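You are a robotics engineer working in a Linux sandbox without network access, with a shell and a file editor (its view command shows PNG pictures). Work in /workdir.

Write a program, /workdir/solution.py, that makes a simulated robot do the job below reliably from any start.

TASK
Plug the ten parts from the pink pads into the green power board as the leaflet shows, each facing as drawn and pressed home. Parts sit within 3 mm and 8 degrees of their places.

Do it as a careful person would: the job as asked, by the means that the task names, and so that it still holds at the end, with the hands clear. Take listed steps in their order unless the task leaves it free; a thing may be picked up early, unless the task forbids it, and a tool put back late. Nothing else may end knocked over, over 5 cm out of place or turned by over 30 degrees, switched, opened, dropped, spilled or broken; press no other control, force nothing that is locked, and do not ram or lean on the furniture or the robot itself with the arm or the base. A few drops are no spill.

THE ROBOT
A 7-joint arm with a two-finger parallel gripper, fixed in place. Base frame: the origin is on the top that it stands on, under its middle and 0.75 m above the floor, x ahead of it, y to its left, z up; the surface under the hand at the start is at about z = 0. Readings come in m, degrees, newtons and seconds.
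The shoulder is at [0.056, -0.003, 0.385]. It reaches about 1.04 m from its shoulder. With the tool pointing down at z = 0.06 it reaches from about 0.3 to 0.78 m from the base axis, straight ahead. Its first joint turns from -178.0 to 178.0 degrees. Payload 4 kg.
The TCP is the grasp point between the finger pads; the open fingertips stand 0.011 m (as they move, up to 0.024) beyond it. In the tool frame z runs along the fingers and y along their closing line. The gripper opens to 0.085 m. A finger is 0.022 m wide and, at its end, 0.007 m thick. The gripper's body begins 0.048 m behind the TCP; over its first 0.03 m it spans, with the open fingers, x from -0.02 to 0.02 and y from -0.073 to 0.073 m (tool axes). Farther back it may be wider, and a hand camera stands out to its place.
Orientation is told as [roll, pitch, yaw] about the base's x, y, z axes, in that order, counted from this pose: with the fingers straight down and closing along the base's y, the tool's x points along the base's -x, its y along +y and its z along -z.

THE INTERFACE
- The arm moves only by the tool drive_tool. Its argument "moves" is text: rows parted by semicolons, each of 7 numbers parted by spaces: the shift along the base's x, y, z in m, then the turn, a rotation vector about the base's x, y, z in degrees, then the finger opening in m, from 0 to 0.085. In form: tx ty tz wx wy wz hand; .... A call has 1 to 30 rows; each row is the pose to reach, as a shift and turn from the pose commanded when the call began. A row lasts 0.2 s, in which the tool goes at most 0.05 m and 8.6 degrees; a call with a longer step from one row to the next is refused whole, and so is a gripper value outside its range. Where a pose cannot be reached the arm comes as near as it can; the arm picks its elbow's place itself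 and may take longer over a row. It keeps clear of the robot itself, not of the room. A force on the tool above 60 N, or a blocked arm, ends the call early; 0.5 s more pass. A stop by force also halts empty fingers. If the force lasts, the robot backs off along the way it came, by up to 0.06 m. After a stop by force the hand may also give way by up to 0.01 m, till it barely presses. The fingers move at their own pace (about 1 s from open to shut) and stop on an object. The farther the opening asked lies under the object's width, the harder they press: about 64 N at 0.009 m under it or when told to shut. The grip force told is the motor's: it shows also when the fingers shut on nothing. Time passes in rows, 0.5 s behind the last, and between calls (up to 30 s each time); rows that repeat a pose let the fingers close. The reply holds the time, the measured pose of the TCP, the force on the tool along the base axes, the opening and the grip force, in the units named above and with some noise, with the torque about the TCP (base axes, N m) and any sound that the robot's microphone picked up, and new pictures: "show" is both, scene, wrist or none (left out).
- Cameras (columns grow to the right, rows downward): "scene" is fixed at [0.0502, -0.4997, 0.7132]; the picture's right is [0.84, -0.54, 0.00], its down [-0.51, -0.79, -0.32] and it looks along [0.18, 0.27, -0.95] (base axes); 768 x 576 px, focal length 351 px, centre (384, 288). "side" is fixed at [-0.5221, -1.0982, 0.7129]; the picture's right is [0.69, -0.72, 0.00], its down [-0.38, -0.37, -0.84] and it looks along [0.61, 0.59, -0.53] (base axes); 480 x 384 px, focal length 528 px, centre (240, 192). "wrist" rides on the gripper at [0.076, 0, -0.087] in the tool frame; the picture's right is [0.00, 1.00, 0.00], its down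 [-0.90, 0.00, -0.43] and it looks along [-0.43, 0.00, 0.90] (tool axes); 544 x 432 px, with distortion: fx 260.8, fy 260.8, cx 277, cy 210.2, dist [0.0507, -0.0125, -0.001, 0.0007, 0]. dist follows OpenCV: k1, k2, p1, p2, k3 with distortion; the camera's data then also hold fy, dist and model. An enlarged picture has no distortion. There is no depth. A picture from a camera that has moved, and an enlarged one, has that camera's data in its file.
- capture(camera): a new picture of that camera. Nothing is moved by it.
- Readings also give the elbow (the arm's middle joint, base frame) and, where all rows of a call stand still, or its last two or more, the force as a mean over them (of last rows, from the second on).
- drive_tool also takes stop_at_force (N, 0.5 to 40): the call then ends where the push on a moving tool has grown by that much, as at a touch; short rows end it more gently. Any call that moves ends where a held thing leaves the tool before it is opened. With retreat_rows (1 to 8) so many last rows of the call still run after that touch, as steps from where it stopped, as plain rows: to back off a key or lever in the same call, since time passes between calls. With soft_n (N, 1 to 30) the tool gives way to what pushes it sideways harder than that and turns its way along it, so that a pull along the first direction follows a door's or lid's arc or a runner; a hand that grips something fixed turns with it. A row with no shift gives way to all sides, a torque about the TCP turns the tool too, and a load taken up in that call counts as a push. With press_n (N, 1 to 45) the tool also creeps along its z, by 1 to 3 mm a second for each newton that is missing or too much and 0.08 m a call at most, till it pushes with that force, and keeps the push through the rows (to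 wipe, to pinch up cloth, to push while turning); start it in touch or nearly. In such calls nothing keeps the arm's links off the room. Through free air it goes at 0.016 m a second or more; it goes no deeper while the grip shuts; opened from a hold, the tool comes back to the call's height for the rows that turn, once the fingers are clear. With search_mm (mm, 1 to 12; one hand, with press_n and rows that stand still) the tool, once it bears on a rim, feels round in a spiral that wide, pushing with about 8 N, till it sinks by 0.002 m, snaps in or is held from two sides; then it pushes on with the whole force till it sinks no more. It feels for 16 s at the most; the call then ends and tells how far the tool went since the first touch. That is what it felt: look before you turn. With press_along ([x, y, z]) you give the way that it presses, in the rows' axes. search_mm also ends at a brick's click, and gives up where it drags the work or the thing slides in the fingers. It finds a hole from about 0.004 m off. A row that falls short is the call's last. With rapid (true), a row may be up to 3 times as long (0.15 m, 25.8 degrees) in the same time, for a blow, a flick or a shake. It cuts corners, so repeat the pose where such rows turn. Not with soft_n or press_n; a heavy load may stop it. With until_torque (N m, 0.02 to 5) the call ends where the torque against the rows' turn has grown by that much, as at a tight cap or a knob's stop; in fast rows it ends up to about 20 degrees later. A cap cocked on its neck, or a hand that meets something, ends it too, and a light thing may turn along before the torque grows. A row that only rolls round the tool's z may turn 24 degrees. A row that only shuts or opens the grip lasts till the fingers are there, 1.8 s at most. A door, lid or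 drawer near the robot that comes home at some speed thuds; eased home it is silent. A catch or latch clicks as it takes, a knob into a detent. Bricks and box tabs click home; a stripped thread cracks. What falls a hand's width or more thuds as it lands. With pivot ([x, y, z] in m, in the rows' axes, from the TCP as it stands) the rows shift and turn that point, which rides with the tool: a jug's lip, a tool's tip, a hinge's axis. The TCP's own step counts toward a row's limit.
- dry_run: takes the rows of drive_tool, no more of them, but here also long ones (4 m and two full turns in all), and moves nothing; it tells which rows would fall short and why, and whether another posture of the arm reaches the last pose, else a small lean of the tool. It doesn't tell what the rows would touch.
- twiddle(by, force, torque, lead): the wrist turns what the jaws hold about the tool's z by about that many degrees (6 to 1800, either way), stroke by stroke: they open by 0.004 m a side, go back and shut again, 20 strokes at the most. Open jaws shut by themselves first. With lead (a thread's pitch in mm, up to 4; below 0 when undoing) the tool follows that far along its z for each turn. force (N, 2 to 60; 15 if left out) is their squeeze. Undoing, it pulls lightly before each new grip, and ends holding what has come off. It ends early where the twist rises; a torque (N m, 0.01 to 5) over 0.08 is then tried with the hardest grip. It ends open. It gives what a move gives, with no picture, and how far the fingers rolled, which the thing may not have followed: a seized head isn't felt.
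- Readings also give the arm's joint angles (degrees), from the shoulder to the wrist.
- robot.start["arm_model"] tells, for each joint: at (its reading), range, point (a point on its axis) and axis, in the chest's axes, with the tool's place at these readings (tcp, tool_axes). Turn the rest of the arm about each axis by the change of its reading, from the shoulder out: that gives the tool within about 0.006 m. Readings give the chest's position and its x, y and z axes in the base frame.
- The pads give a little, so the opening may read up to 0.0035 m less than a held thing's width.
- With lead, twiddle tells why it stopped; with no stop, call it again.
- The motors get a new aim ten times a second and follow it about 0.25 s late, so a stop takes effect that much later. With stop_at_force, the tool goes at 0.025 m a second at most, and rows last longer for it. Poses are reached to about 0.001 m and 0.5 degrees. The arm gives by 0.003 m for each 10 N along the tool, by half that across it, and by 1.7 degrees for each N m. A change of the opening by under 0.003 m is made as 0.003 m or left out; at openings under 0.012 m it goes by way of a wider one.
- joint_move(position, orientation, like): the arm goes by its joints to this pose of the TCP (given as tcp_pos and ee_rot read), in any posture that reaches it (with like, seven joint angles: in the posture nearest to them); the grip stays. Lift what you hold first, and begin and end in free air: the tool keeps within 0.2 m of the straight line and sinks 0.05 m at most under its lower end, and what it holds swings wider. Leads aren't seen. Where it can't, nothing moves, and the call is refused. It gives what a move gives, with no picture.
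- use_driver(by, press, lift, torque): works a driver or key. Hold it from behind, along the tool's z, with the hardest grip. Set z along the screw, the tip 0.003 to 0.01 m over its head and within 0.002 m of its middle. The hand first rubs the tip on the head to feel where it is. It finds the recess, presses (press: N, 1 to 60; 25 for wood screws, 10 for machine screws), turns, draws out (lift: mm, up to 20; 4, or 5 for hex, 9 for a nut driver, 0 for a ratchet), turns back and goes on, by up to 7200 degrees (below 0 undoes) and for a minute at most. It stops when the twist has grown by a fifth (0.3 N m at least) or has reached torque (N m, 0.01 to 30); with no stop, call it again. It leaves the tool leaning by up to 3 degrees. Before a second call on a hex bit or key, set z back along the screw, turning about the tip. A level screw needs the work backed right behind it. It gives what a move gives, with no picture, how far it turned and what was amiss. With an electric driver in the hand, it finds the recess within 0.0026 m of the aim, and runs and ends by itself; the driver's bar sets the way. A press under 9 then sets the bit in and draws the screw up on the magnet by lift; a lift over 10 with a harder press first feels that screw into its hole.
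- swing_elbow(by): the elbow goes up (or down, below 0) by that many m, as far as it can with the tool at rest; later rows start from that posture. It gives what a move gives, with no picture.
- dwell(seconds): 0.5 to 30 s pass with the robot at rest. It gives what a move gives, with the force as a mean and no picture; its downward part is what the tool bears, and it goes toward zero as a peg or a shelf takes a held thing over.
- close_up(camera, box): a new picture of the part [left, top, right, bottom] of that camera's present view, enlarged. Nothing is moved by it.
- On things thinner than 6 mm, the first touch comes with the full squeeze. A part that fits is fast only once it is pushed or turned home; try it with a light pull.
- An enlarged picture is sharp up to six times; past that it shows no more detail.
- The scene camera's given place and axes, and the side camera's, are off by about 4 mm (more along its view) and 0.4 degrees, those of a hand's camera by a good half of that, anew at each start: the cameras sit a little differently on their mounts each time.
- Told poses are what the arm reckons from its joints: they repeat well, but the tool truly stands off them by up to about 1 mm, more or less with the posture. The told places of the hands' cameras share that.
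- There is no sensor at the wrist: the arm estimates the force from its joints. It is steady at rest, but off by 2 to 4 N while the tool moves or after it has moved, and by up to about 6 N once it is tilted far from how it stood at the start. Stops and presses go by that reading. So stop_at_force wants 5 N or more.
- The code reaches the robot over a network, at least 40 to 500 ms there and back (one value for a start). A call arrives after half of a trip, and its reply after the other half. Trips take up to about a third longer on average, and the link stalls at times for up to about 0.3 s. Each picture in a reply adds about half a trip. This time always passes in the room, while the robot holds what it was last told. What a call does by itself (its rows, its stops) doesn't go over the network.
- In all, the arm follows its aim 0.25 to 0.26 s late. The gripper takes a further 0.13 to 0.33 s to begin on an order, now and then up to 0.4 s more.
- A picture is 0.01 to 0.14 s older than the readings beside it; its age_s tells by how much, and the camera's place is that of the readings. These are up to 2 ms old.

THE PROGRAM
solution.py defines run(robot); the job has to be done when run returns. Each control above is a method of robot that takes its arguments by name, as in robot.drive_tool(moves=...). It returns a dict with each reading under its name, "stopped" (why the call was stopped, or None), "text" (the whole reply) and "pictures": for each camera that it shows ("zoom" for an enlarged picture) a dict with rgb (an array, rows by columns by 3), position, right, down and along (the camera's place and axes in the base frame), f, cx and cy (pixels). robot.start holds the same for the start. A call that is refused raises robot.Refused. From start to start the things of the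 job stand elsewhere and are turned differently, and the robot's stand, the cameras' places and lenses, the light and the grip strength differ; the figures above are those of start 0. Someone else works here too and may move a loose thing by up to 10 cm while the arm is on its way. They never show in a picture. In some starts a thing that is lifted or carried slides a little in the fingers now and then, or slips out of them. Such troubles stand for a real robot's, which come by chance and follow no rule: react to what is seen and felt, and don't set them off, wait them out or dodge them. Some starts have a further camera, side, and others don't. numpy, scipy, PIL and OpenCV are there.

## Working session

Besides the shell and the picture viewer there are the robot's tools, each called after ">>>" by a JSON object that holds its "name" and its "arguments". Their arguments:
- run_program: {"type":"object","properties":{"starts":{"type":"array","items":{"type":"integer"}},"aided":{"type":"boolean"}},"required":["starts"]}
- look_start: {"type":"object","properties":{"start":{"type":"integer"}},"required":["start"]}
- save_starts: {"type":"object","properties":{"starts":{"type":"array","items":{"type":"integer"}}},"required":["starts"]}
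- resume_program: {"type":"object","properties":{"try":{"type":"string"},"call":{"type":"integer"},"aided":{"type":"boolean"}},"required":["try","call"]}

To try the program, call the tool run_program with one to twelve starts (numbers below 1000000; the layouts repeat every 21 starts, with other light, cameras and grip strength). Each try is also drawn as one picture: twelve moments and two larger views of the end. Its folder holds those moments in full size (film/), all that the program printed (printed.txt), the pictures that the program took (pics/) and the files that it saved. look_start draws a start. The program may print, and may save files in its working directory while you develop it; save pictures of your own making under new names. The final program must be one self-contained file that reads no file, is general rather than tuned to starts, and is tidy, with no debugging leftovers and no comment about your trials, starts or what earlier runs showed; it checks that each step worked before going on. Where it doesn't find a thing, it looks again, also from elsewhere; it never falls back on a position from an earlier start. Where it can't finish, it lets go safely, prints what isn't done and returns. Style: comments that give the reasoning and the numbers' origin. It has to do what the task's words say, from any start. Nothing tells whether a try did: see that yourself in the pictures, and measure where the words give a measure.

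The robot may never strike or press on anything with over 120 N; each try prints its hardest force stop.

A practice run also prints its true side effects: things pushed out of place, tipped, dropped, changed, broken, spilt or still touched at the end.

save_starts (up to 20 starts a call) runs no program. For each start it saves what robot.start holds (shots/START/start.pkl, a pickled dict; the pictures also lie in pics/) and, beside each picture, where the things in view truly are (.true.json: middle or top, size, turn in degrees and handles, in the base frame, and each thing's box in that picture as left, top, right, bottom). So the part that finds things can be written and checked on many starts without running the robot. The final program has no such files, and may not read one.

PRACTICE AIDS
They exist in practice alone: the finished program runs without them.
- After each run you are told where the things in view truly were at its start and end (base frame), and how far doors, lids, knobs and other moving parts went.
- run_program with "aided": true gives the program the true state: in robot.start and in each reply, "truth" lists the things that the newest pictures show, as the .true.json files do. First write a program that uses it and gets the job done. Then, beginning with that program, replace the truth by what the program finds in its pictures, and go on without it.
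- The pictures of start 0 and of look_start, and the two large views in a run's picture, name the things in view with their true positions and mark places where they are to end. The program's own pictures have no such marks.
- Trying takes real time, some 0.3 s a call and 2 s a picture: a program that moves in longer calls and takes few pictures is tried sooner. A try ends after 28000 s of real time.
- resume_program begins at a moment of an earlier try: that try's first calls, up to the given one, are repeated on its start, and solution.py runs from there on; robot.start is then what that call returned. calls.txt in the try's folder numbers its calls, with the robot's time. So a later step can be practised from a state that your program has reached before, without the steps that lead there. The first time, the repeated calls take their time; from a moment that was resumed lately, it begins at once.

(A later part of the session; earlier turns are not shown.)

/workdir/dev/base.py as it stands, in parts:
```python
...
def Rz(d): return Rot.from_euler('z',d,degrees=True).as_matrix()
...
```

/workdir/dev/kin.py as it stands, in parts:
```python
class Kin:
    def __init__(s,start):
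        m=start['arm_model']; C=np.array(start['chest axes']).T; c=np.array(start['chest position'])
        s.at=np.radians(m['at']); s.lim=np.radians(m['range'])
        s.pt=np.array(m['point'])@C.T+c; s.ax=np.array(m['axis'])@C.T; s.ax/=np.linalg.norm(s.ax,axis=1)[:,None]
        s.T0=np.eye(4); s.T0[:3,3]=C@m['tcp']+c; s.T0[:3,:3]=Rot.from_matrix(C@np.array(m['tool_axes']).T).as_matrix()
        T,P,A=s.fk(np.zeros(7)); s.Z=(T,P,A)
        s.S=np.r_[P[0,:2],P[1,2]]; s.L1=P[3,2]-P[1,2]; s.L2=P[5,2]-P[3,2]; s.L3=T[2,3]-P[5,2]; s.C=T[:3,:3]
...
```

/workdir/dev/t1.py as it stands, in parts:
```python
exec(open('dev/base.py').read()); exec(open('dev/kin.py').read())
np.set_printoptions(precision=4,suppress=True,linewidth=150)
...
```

>>> {"name": "run_program", "arguments": {"starts": [0], "aided": true}}

```text
start 0: the program ran to its end; ended at 203 s after 148 calls; force stops 0; side effects: screwdriver was pushed out of place; picture: runs/005_start0/film.png
truly, at the start (base frame, m): power board middle [0.026, -0.425, 0.016], turned -94.0 degrees; controller module middle [0.083, -0.174, 0.018], turned -93.0 degrees; display module middle [0.075, -0.248, 0.018], turned -3.0 degrees; driver module middle [0.029, -0.162, 0.022], turned -3.0 degrees; driver module middle [0.019, -0.245, 0.022], turned -93.0 degrees; radio module middle [-0.028, -0.201, 0.03], turned -93.0 degrees; relay middle [0.04, -0.597, 0.025], turned -4.0 degrees; relay middle [0.091, -0.685, 0.025], turned -4.0 degrees; red blade fuse middle [0.037, -0.681, 0.02], turned -94.0 degrees; blue blade fuse middle [0.125, -0.659, 0.008], turned 47.0 degrees; terminal plug middle [0.027, -0.63, 0.013], turned -9.0 degrees; fume extractor switch middle [0.52, -0.495, 0.149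], turned to -10.0 degrees (shut -10.0, open 10.0); brass wool middle [0.33, -0.39, 0.022], slid to -0.0 (shut 0.0, open 0.012); soldering iron middle [0.404, -0.31, 0.036], turned 0.0 degrees; brass tip cleaner middle [0.33, -0.39, 0.015], turned -90.0 degrees; extractor rotor middle [0.513, -0.45, 0.074], turned to 0.0 degrees (shut 0.0, open 360.0)
truly, at the end (base frame, m): power board middle [0.026, -0.425, 0.016], turned -94.0 degrees; controller module middle [0.083, -0.174, 0.018], turned -93.0 degrees; display module middle [0.075, -0.248, 0.018], turned -3.0 degrees; driver module middle [0.029, -0.162, 0.022], turned -3.0 degrees; driver module middle [0.019, -0.245, 0.022], turned -93.0 degrees; radio module middle [-0.028, -0.201, 0.03], turned -93.0 degrees; relay middle [0.045, -0.591, 0.025], turned -5.0 degrees; relay middle [0.095, -0.68, 0.025], turned -5.0 degrees; red blade fuse middle [0.041, -0.675, 0.02], turned -95.0 degrees; blue blade fuse middle [0.13, -0.655, 0.007], turned 45.0 degrees; terminal plug middle [0.032, -0.624, 0.013], turned -10.0 degrees; relay pad middle [0.049, -0.634, 0.009], turned -95.0 degrees; pliers middle [0.208, -0.583, 0.008], turned -73.0 degrees; cross screwdriver middle [0.246, -0.802, 0.013], turned -105.0 degrees; power board leaflet middle [0.097, -0.925, 0.136], turned -105.0 degrees; insulating tape middle [0.33, -0.7, 0.01], turned -90.0 degrees
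truly, parts that move: fume extractor switch turns from -10 (shut) to 10 (open) degrees: -10 at the start, -10 to -10 on the way, -10 at the end; brass wool slides from 0 (shut) to 12 (open) mm: -0 at the start, -0 to -0 on the way, -0 at the end; extractor rotor turns from 0 (shut) to 360 (open) degrees: 0 at the start, 0 to 0 on the way, 0 at the end; rover switch turns from -10 (shut) to 10 (open) degrees: -10 at the start, -10 to -10 on the way, -10 at the end
 [ -82.   34.   20.  118.  -42.   19. -135.] [-0.1  0.6  0.2] [0.2  0.1  0.08] 95.8 None
    [-91.9, 42.5, 5.5, 119.2, -49.7, 6.4, -125.5] [-0.1 -0.3  0.6]
skip [ 0.09427831 -0.206       0.12361709]
skip [ 0.0356     -0.14732169  0.12361709]
jm [-94.  32.   0. 125.   2.  42.   2.] [-96.  32.  -2. 125.   3.  42.   1.] [-0.2  0.3  0.2] [-0.1  0.  -0.2] 106.5 None
    [-94.9, 41.7, -0.7, 126.7, 3.6, 31.1, 0.7] [-0.5  0.5 -0.1]
jm [-114.   31.    0.  129.  -14.   38.  -14.] [-114.   30.    0.  130.  -14.   38.  -14.] [ 0.1 -0.1 -0.5] [-0.06  0.21 -0.07] 111.9 None
    [-115.0, 41.0, -1.7, 130.9, -16.4, 26.6, -10.4] [-0.   0.2 -0.2]
jm [-75.  30.   0. 132.  19.  36.  18.] [-74.  30.   1. 133.  19.  35.  18.] [ 0.4  0.3 -0.4] [-0.14  0.12  0.07] 118.1 None
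    [-71.6, 40.6, 4.3, 134.0, 21.9, 23.0, 13.8] [ 0.1  0.6 -0.2]
skip [ 0.01593732 -0.206       0.10437566]
skip [ 0.05526268 -0.206       0.10437566]
jm [-84.  60.  -0.  53.   1.  67. -96.] [-83.  60.   3.  53.  -2.  67. -94.] [-0.1  0.1  0.3] [0.  0.2 0. ] 128.2 None
    [-82.9, 63.1, 3.5, 54.6, -2.8, 62.5, -94.2] [ 0.2  0.2 -0.4]
jm [ -95.   74.  -31.   25. -150.  -84.   -8.] [ -91.   72.  -28.   29. -124.  -85.  -12.] [-97.3 -16.6  52.7] [-4.18 29.27  3.44] 141.8 the arm was blocked (hand on something outside); the commanded pose is now the measured one
STOP stopped in row 3: the arm was blocked (hand on something outside); the commanded pose is now the measured one
    [-93.1, 70.8, -29.0, 31.1, -123.6, -82.0, -13.4] [-108.4  -23.5   92.2]
jm [ -73.   47.   27.   92.  -42.   30. -146.] [ -72.   48.   29.   93.  -45.   30. -144.] [0.2 0.3 0.2] [-0.1  -0.09  0.13] 153.2 None
    [-76.0, 53.4, 22.7, 93.6, -50.5, 22.5, -137.8] [-0.3  0.7  0.2]
jm [-100.   51.   -0.   78.  -25.   44. -103.] [ -99.   51.    2.   78.  -27.   45. -101.] [-0.2  0.3  0.1] [0.27 0.03 0.07] 159.9 None
    [-100.0, 57.0, 0.7, 79.2, -29.7, 37.7, -96.8] [0.1 0.3 0.4]
jm [-79.  51.  -0.  78.  25.  44. 102.] [-80.  51.  -1.  78.  25.  44. 102.] [-0.1 -0.1  0.2] [-0.02 -0.27 -0.13] 174.6 None
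    [-78.6, 57.0, 1.3, 78.8, 26.4, 37.4, 98.9] [-0.2  0.4  0.3]
jm [-102.   63.    0.   50.  -20.   72.  -71.] [-102.   63.   -1.   50.  -20.   72.  -71.] [-0.1 -0.3  0.5] [ 0.  -0.2  0.2] 187.7 None
    [-102.0, 68.2, -0.7, 51.2, -20.4, 66.2, -68.9] [ 0.2  0.2 -0.4]
jm [-78.  63.  -0.  50.  20.  72.  71.] [-78.  63.  -1.  50.  21.  72.  70.] [0.  0.4 0. ] [-0.09 -0.1  -0.07] 199.3 None
    [-78.0, 68.1, -0.2, 51.2, 20.9, 66.2, 68.3] [-0.2  0.2 -0. ]
```

```bash
cd /workdir; ls runs; cat runs/*start0/printed.txt
```

```text
002_start1
004_start7
005_start0
jm [-93.  34.  -0. 109.   1.  37. -88.] [-91.  34.   3. 109.  -2.  36. -85.] [-0.   0.2 -0.5] [-0.  -0.3  0. ] 2.7 None
    [-91.3, 34.4, 2.7, 109.0, -2.1, 36.5, -84.8] [ 0.3 -0.1 -0.1]
jm [ -73.   38.   32.  107.  -29.   43. -149.] [ -72.   39.   33.  107.  -30.   44. -148.] [-0.5  0.1 -0.1] [-0.1  0.  -0.1] 8.7 None
    [-72.3, 38.7, 33.4, 107.2, -29.9, 43.5, -147.7] [-0.4  0.  -0. ]
jm [-102.   35.   -9.  108.    7.   37.   90.] [-102.   35.   -9.  108.    8.   37.   89.] [ 0.5  0.  -0.4] [-0.  -0.  -0.1] 23.3 None
    [-102.4, 35.2, -8.7, 108.3, 7.5, 37.1, 89.2] [ 0.5 -0.1 -0.3]
jm [-95.  33.  -0. 111.  -0.  35.   5.] [-94.  33.   1. 111.  -1.  35.   6.] [ 0.3  0.4 -0. ] [0.1 0.  0.3] 30.4 None
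    [-94.2, 33.5, 1.0, 111.3, -1.0, 34.9, 6.1] [ 0.4  0.3 -0.1]
jm [-75.  31.   9. 121.  -3.  29. -95.] [-76.  31.   8. 121.  -1.  29. -96.] [0.2 0.3 0.1] [-0.  -0.2  0. ] 38.3 None
    [-77.0, 37.5, 7.0, 122.7, -2.8, 20.6, -94.8] [-0.5  0.3 -0.2]
jm [-111.   34.    0.  118.  -23.   36.  -50.] [-112.   34.   -3.  118.  -21.   36.  -52.] [-0.3 -0.   0.3] [-0.   0.2  0.1] 44.5 None
    [-114.0, 42.9, -5.1, 118.8, -23.8, 25.3, -47.6] [ 0.  -0.1 -0.2]
jm [ -97.   26.    0.  140. -102.    2.  -71.] [ -98.   26.   -1.  140. -100.    1.  -74.] [-0.4 -0.3  0.5] [0.1  0.19 0.05] 52.4 None
    [-75.7, 41.9, 28.8, 142.9, -127.4, 25.5, -46.7] [-0.5 -0.1  0.1]
jm [-78.  35.   8. 110.  -2.  35. -93.] [-75.  36.  12. 110.  -6.  35. -90.] [ 0.1 -0.5 -0.3] [-0.  -0.1 -0.1] 62.2 None
    [-76.8, 41.2, 9.8, 111.6, -6.6, 28.1, -90.1] [-0.3  0.7 -0. ]
jm [-108.   38.    0.  106.  -21.   42.  -55.] [-107.   38.    2.  107.  -22.   42.  -54.] [ 0.3 -0.1 -0.6] [-0.1  -0.1  -0.23] 68.0 None
    [-108.5, 45.9, -0.2, 107.8, -25.4, 33.5, -49.6] [ 0.3  0.2 -0.1]
jm [ -89.   29.   10.  130.  -44.    9. -130.] [ -89.   29.   10.  130.  -44.    9. -130.] [0.4 0.1 0.2] [-0.1   0.1   0.07] 75.8 None
    [-105.4, 41.1, -12.6, 131.2, -46.6, -9.1, -125.8] [ 0.3  0.2 -0.1]
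jm [-85.  41.  -0.  97.   5.  43. -99.] [-85.  41.  -0.  97.   5.  43. -99.] [ 0.1  0.1 -0.7] [ 0.3   0.1  -0.02] 82.3 None
    [-84.3, 46.0, 0.8, 97.9, 5.0, 36.8, -99.2] [ 0.6  0.4 -0.5]
jm [-107.   44.    0.   93.  -19.   49.  -60.] [-106.   44.    1.   93.  -20.   49.  -60.] [ 0.2 -0.  -0.1] [-0.1  -0.   -0.03] 88.2 None
    [-106.3, 50.3, 0.3, 94.7, -21.7, 41.2, -56.3] [ 0.2  0.6 -0.2]
jm [ -83.   34.   18.  118.  -40.   18. -137.] [ -82.   34.   20.  118.  -42.   19. -135.] [-0.1  0.6  0.2] [0.2  0.1  0.08] 95.8 None
    [-91.9, 42.5, 5.5, 119.2, -49.7, 6.4, -125.5] [-0.1 -0.3  0.6]
skip [ 0.09427831 -0.206       0.12361709]
skip [ 0.0356     -0.14732169  0.12361709]
jm [-94.  32.   0. 125.   2.  42.   2.] [-96.  32.  -2. 125.   3.  42.   1.] [-0.2  0.3  0.2] [-0.1  0.  -0.2] 106.5 None
    [-94.9, 41.7, -0.7, 126.7, 3.6, 31.1, 0.7] [-0.5  0.5 -0.1]
jm [-114.   31.    0.  129.  -14.   38.  -14.] [-114.   30.    0.  130.  -14.   38.  -14.] [ 0.1 -0.1 -0.5] [-0.06  0.21 -0.07] 111.9 None
    [-115.0, 41.0, -1.7, 130.9, -16.4, 26.6, -10.4] [-0.   0.2 -0.2]
jm [-75.  30.   0. 132.  19.  36.  18.] [-74.  30.   1. 133.  19.  35.  18.] [ 0.4  0.3 -0.4] [-0.14  0.12  0.07] 118.1 None
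    [-71.6, 40.6, 4.3, 134.0, 21.9, 23.0, 13.8] [ 0.1  0.6 -0.2]
skip [ 0.01593732 -0.206       0.10437566]
skip [ 0.05526268 -0.206       0.10437566]
jm [-84.  60.  -0.  53.   1.  67. -96.] [-83.  60.   3.  53.  -2.  67. -94.] [-0.1  0.1  0.3] [0.  0.2 0. ] 128.2 None
    [-82.9, 63.1, 3.5, 54.6, -2.8, 62.5, -94.2] [ 0.2  0.2 -0.4]
jm [ -95.   74.  -31.   25. -150.  -84.   -8.] [ -91.   72.  -28.   29. -124.  -85.  -12.] [-97.3 -16.6  52.7] [-4.18 29.27  3.44] 141.8 the arm was blocked (hand on something outside); the commanded pose is now the measured one
STOP stopped in row 3: the arm was blocked (hand on something outside); the commanded pose is now the measured one
    [-93.1, 70.8, -29.0, 31.1, -123.6, -82.0, -13.4] [-108.4  -23.5   92.2]
jm [ -73.   47.   27.   92.  -42.   30. -146.] [ -72.   48.   29.   93.  -45.   30. -144.] [0.2 0.3 0.2] [-0.1  -0.09  0.13] 153.2 None
    [-76.0, 53.4, 22.7, 93.6, -50.5, 22.5, -137.8] [-0.3  0.7  0.2]
jm [-100.   51.   -0.   78.  -25.   44. -103.] [ -99.   51.    2.   78.  -27.   45. -101.] [-0.2  0.3  0.1] [0.27 0.03 0.07] 159.9 None
    [-100.0, 57.0, 0.7, 79.2, -29.7, 37.7, -96.8] [0.1 0.3 0.4]
jm [-79.  51.  -0.  78.  25.  44. 102.] [-80.  51.  -1.  78.  25.  44. 102.] [-0.1 -0.1  0.2] [-0.02 -0.27 -0.13] 174.6 None
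    [-78.6, 57.0, 1.3, 78.8, 26.4, 37.4, 98.9] [-0.2  0.4  0.3]
jm [-102.   63.    0.   50.  -20.   72.  -71.] [-102.   63.   -1.   50.  -20.   72.  -71.] [-0.1 -0.3  0.5] [ 0.  -0.2  0.2] 187.7 None
    [-102.0, 68.2, -0.7, 51.2, -20.4, 66.2, -68.9] [ 0.2  0.2 -0.4]
jm [-78.  63.  -0.  50.  20.  72.  71.] [-78.  63.  -1.  50.  21.  72.  70.] [0.  0.4 0. ] [-0.09 -0.1  -0.07] 199.3 None
    [-78.0, 68.1, -0.2, 51.2, 20.9, 66.2, 68.3] [-0.2  0.2 -0. ]
```

```bash
cd /workdir; cat > dev/mont.py <<'E'
import pickle,cv2,numpy as np
def mont(ims,fn,cols=4,labels=None,scale=1):
    ims=[cv2.resize(m,None,fx=scale,fy=scale,interpolation=cv2.INTER_AREA if scale<1 else cv2.INTER_CUBIC) if scale!=1 else m for m in ims]
    h=max(m.shape[0] for m in ims); w=max(m.shape[1] for m in ims); cols=min(cols,len(ims)); rows=(len(ims)+cols-1)//cols
    W=np.zeros((h*rows,w*cols,3),np.uint8)
    for i,m in enumerate(ims):
        m=np.ascontiguousarray(m).copy()
        cv2.putText(m,str(labels[i] if labels else i),(3,16),0,.55,(0,255,255),2)
        W[h*(i//cols):h*(i//cols)+m.shape[0],w*(i%cols):w*(i%cols)+m.shape[1]]=m
    cv2.imwrite(fn,W[...,::-1])
E
python3 -c "
exec(open('dev/mont.py').read())
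L=pickle.load(open('runs/005_start0/log.pkl','rb'))
print([(i,l['tag']) for i,l in enumerate(L)])
I=[i for i,l in enumerate(L) if l['tag'] in('wide','board','half')][:8]
mont([L[i]['z']['rgb'] for i in I],'pics/m1.png',4,I,.9)
I=[i for i,l in enumerate(L) if l['tag'] in('sock',)][:18]
I=[I[k] for k in (0,1,6,7,12,13,2,3,8,9,14,15)]
mont([L[i]['z']['rgb'] for i in I],'pics/m2.png',3,I)
"
```

```text
[(0, 'wide'), (1, 'board'), (2, 'half'), (3, 'half'), (4, 'wide'), (5, 'board'), (6, 'half'), (7, 'half'), (8, 'wide'), (9, 'board'), (10, 'half'), (11, 'half'), (12, 'wide'), (13, 'board'), (14, 'half'), (15, 'half'), (16, 'sock'), (17, 'sock'), (18, 'sock'), (19, 'sock'), (20, 'sock'), (21, 'sock'), (22, 'sock'), (23, 'sock'), (24, 'sock'), (25, 'sock'), (26, 'sock'), (27, 'sock'), (28, 'sock'), (29, 'sock'), (30, 'sock'), (31, 'sock'), (32, 'sock'), (33, 'sock'), (34, 'controller module'), (35, 'display module'), (36, 'driver module'), (37, 'driver module'), (38, 'radio module'), (39, 'controller module'), (40, 'display module'), (41, 'driver module'), (42, 'driver module'), (43, 'radio module'), (44, 'controller module'), (45, 'display module'), (46, 'driver module'), (47, 'driver module'), (48, 'radio module'), (49, 'relay'), (50, 'relay'), (51, 'red blade fuse'), (52, 'blue blade fuse'), (53, 'terminal plug'), (54, 'relay'), (55, 'relay'), (56, 'red blade fuse'), (57, 'blue blade fuse'), (58, 'terminal plug'), (59, 'relay'), (60, 'relay'), (61, 'red blade fuse'), (62, 'blue blade fuse'), (63, 'terminal plug'), (64, 'relay'), (65, 'relay'), (66, 'red blade fuse'), (67, 'blue blade fuse'), (68, 'terminal plug'), (69, 'relay'), (70, 'relay'), (71, 'red blade fuse'), (72, 'blue blade fuse'), (73, 'terminal plug'), (74, 'relay'), (75, 'relay'), (76, 'red blade fuse'), (77, 'blue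 blade fuse'), (78, 'terminal plug'), (79, 'relay'), (80, 'relay'), (81, 'red blade fuse'), (82, 'blue blade fuse'), (83, 'terminal plug')]
```

View /workdir/pics/m1.png

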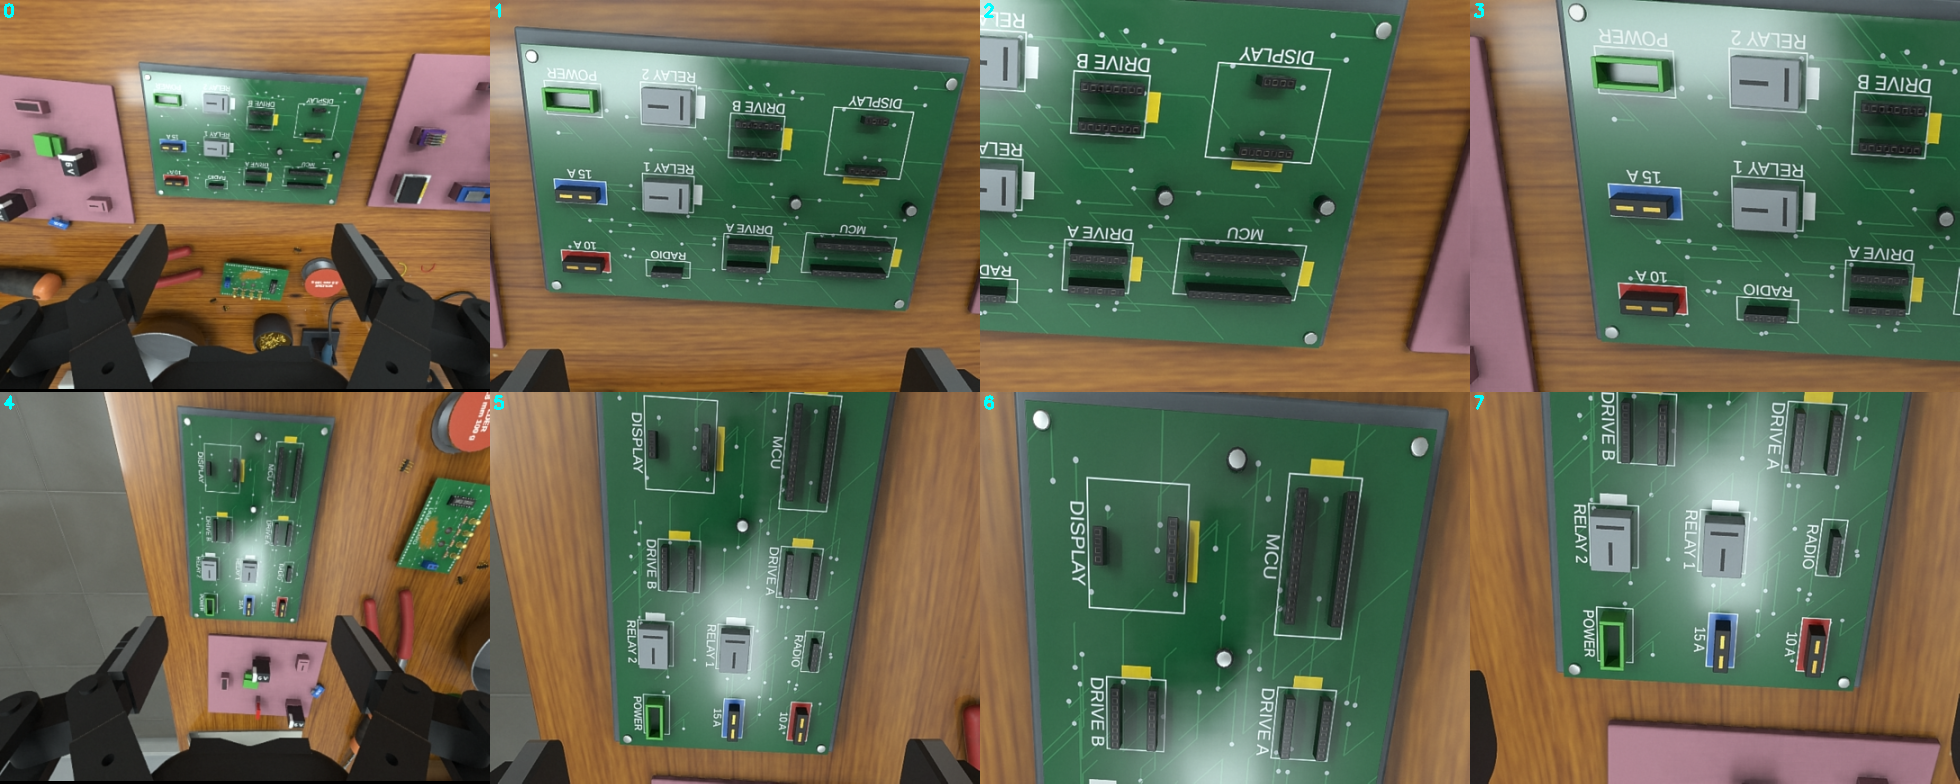

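View /workdir/pics/m2.png

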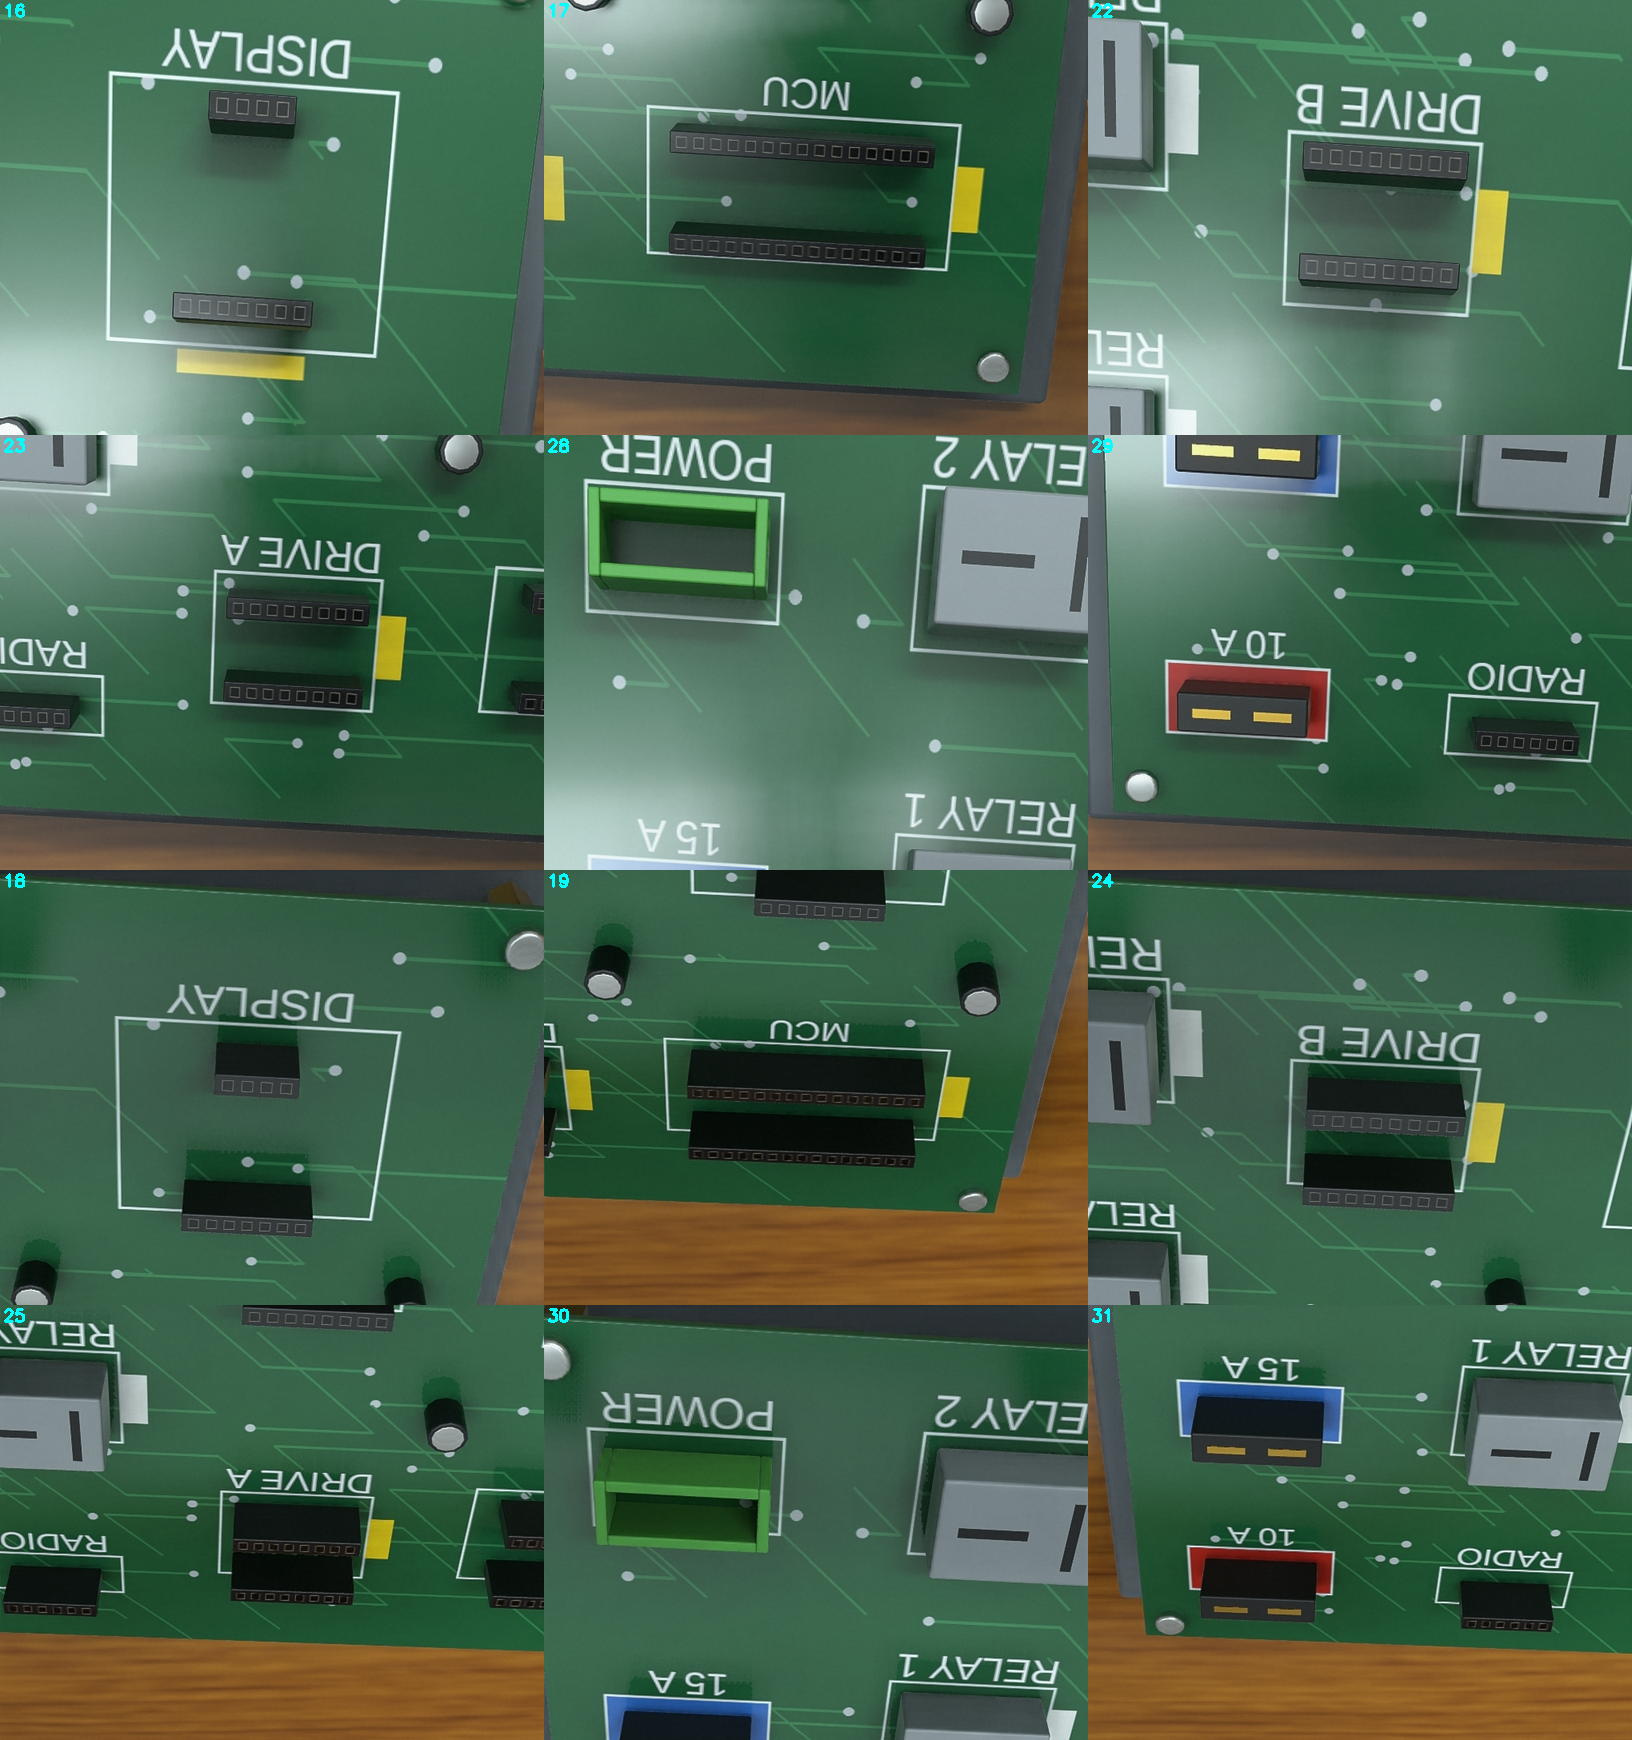

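```bash
cd /workdir; python3 -c "
exec(open('dev/mont.py').read())
L=pickle.load(open('runs/005_start0/log.pkl','rb'))
I=list(range(34,49))
mont([L[i]['z']['rgb'][40:400,70:470] for i in I],'pics/m1.png',5,I)
I=[i for i in list(range(49,54))+list(range(59,79))]
mont([L[i]['z']['rgb'][60:380,90:450] for i in I],'pics/m2.png',5,I)
"
```

```text
(no output)
```

View /workdir/pics/m1.png

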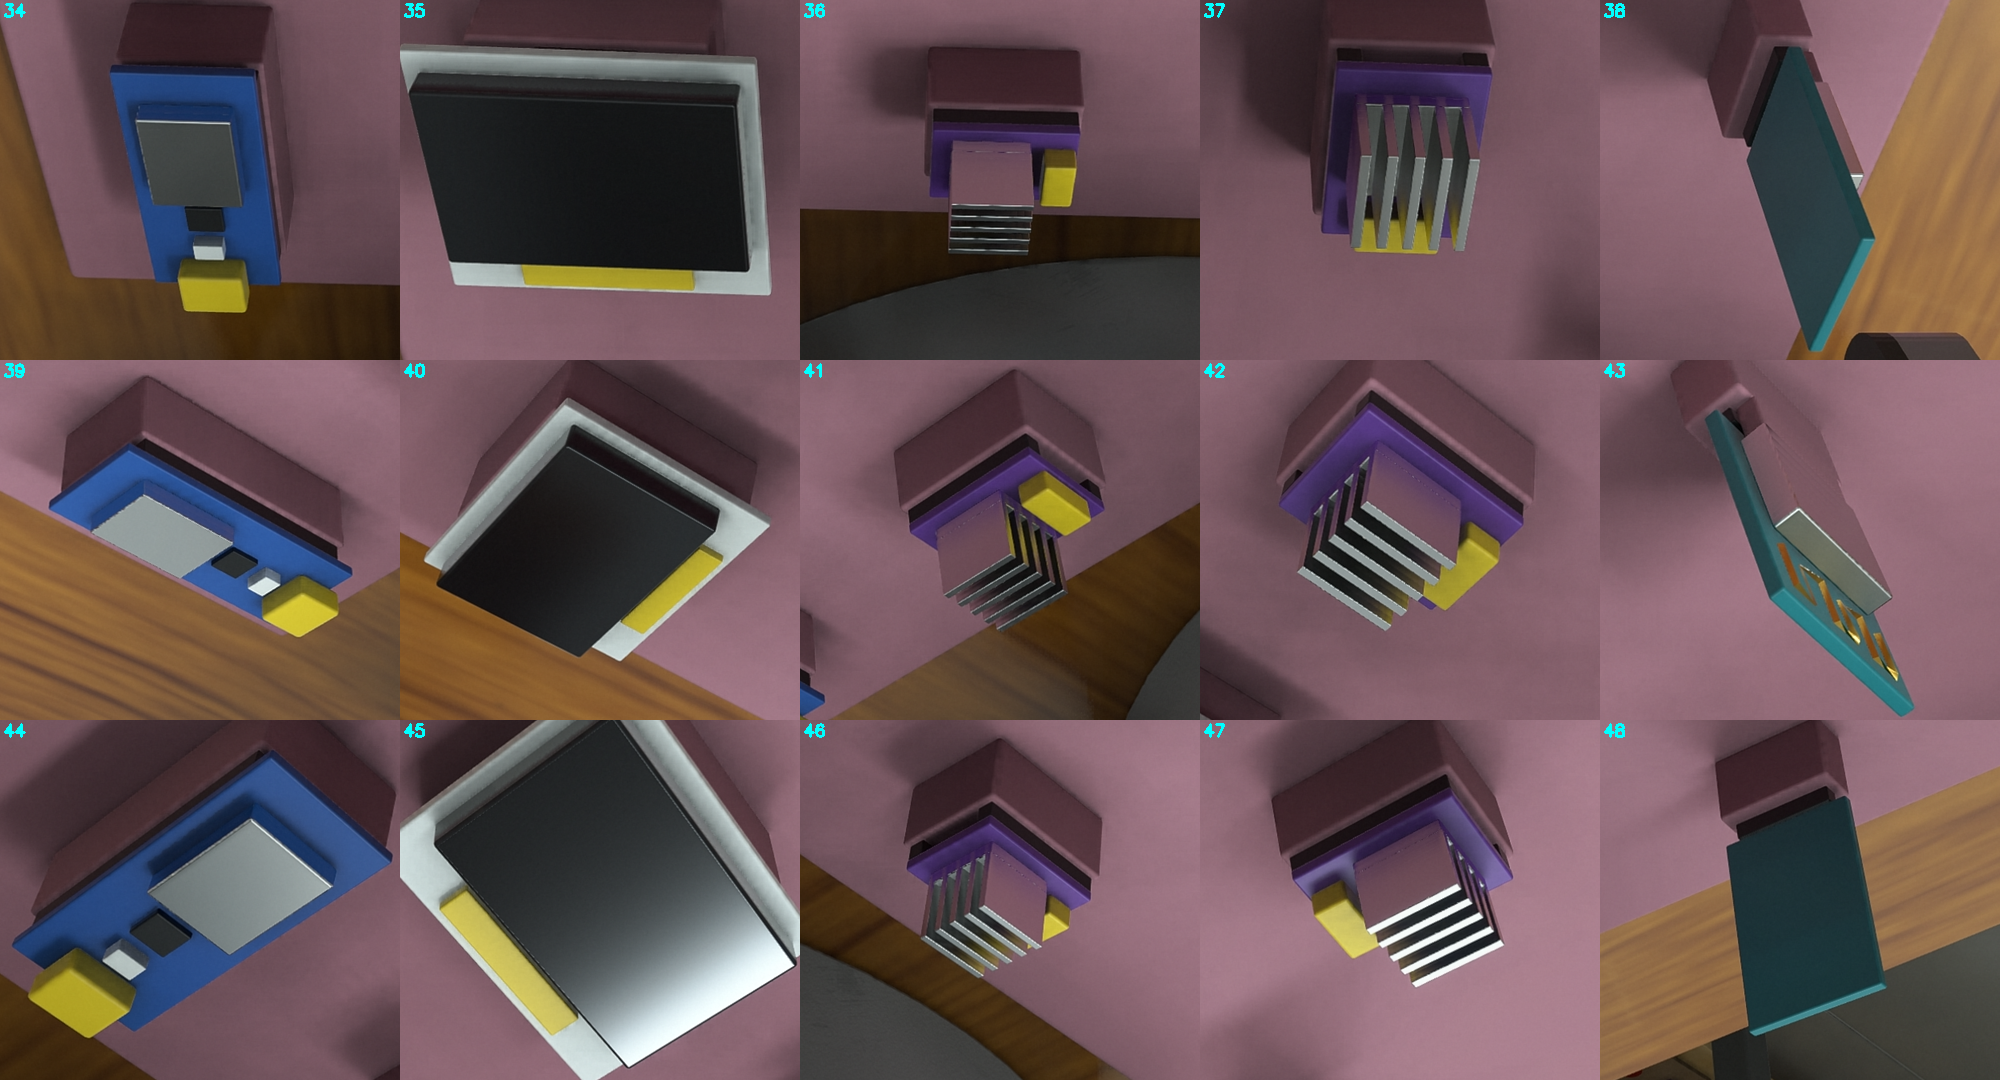

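View /workdir/pics/m2.png

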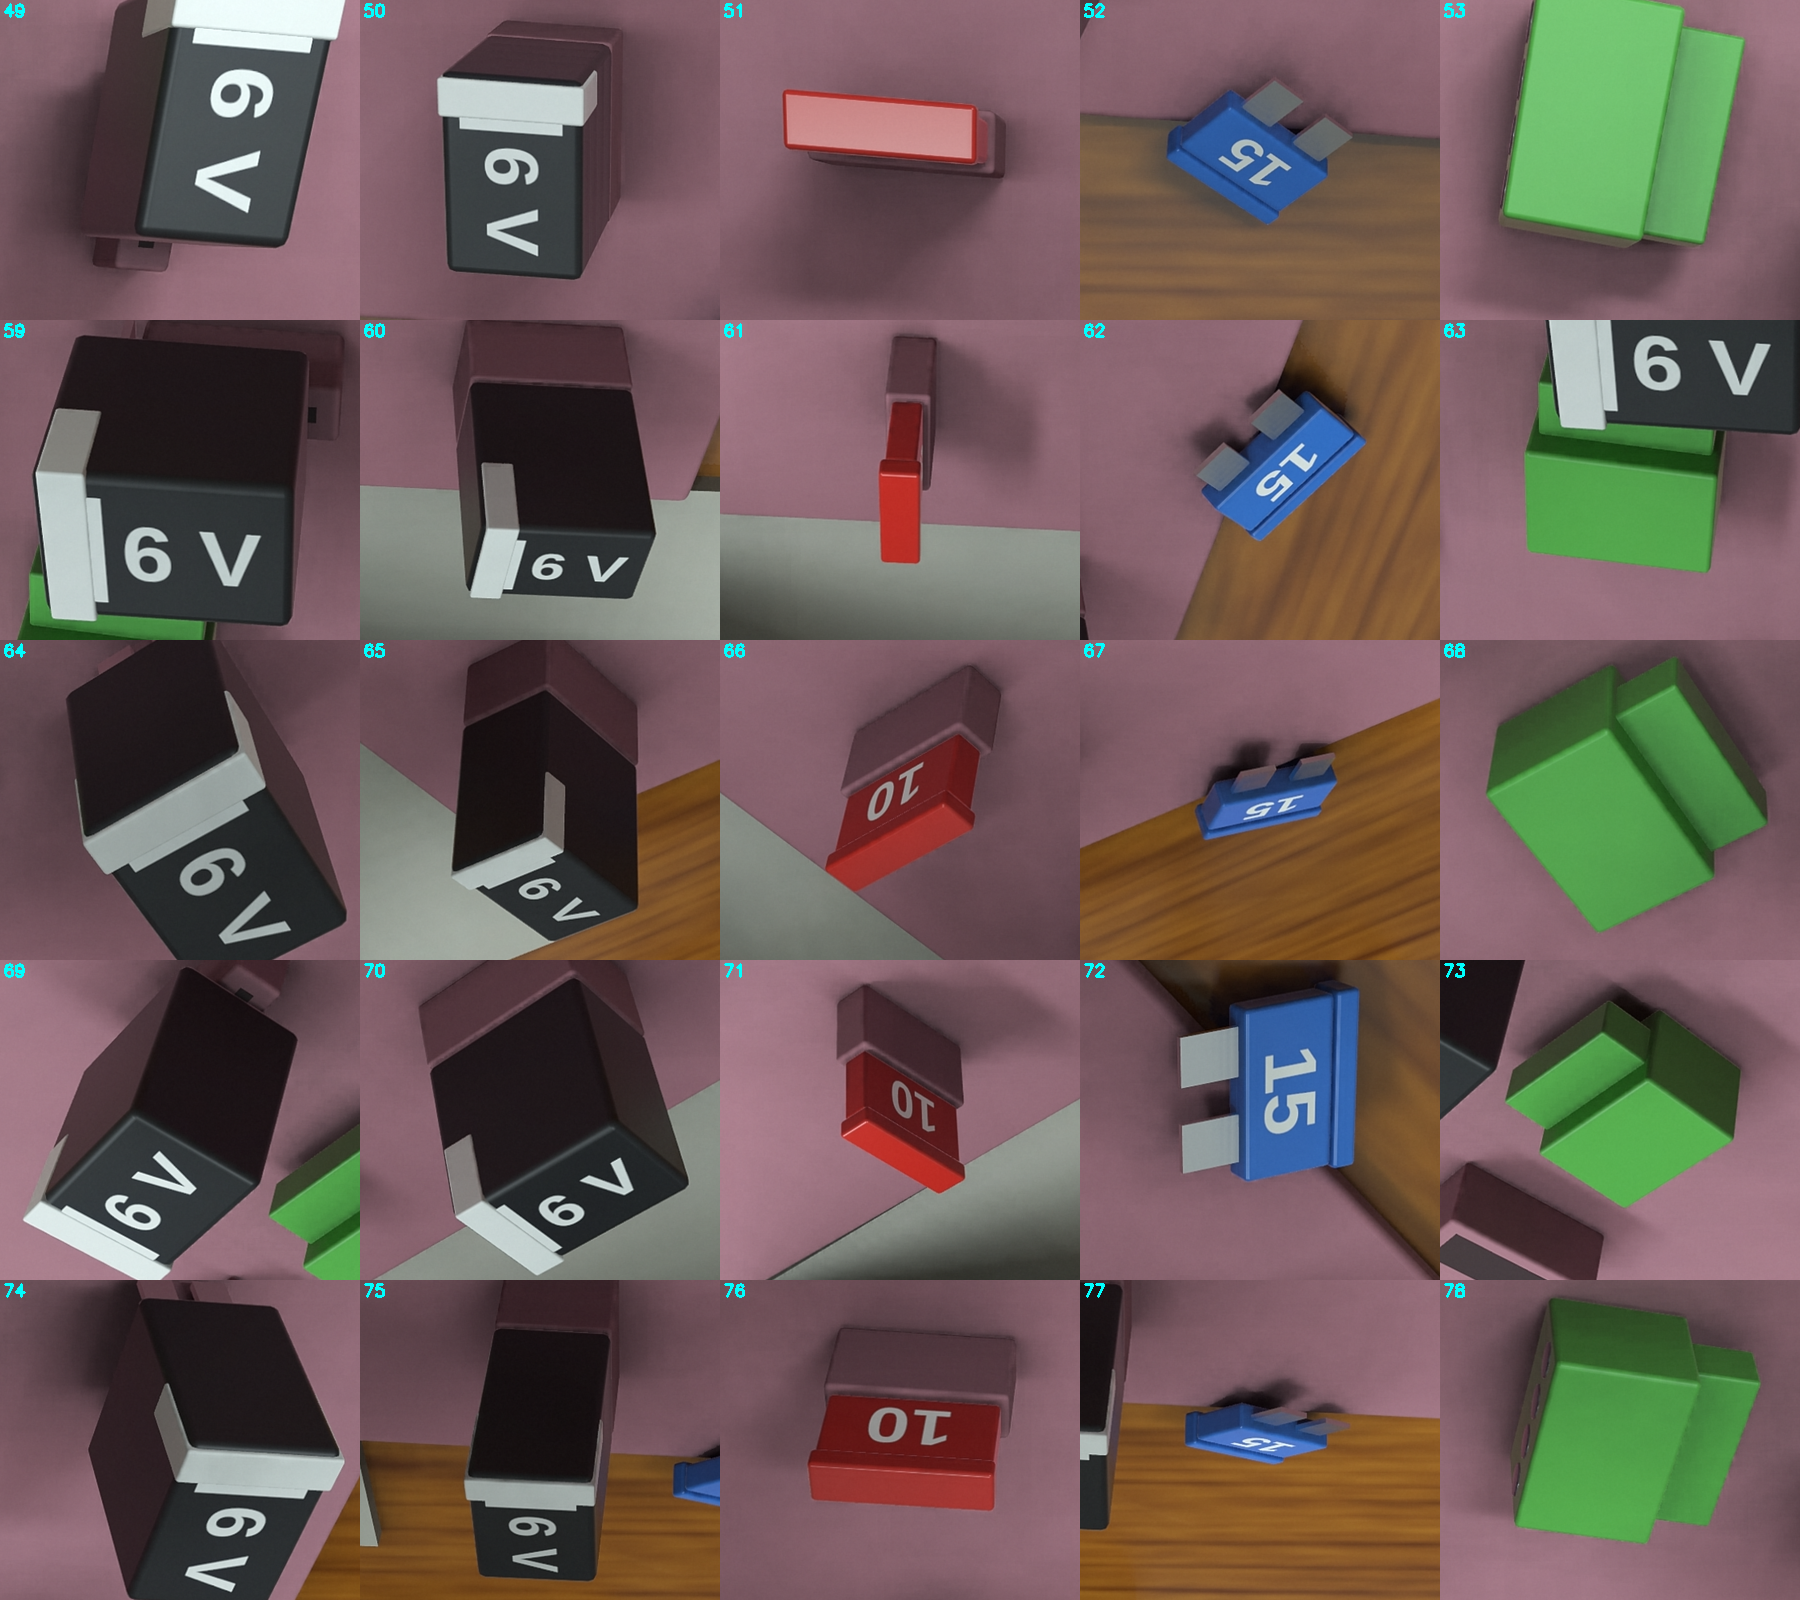

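```bash
cd /workdir; cat > dev/t2.py <<'E'
exec(open('dev/base.py').read()); exec(open('dev/mont.py').read())
from scipy.optimize import least_squares
from scipy.sparse import lil_matrix
np.set_printoptions(precision=4,suppress=True,linewidth=150)
L=pickle.load(open('runs/005_start0/log.pkl','rb'))
def cam(z): return np.array([z['right'],z['down'],z['along']]).T,np.array(z['position'])
def ortho(z,h,R=None,c=None,res=.125e-3):
    if R is None: R,c=cam(z)
    xs=np.arange(-.112,.112,res); ys=np.arange(.072,-.072,-res); X,Y=np.meshgrid(xs,ys)
    P=np.stack([X,Y,0*X],-1)@Rz(-94).T+[.026,-.425,h]
    v=(P-c)@R; u=(z['f']*v[...,0]/v[...,2]+z['cx']-.5).astype('f4'); w=(z['f']*v[...,1]/v[...,2]+z['cy']-.5).astype('f4')
    return cv2.remap(z['rgb'],u,w,cv2.INTER_LINEAR)
o=[ortho(L[i]['z'],.021) for i in (2,3)]
m=np.where(o[0].any(2,keepdims=True),o[0],o[1]).copy()
for x in range(-110,111,10):
    u=int((x+112)*8); cv2.line(m,(u,0),(u,12),(255,255,0),1); cv2.putText(m,str(x),(u-10,26),0,.4,(255,255,0),1)
for y in range(-70,71,10):
    u=int((72-y)*8); cv2.line(m,(0,u),(12,u),(255,255,0),1); cv2.putText(m,str(y),(14,u+4),0,.4,(255,255,0),1)
cv2.imwrite('pics/m1.png',m[...,::-1])
E
python3 dev/t2.py
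```

```text
(no output)
```

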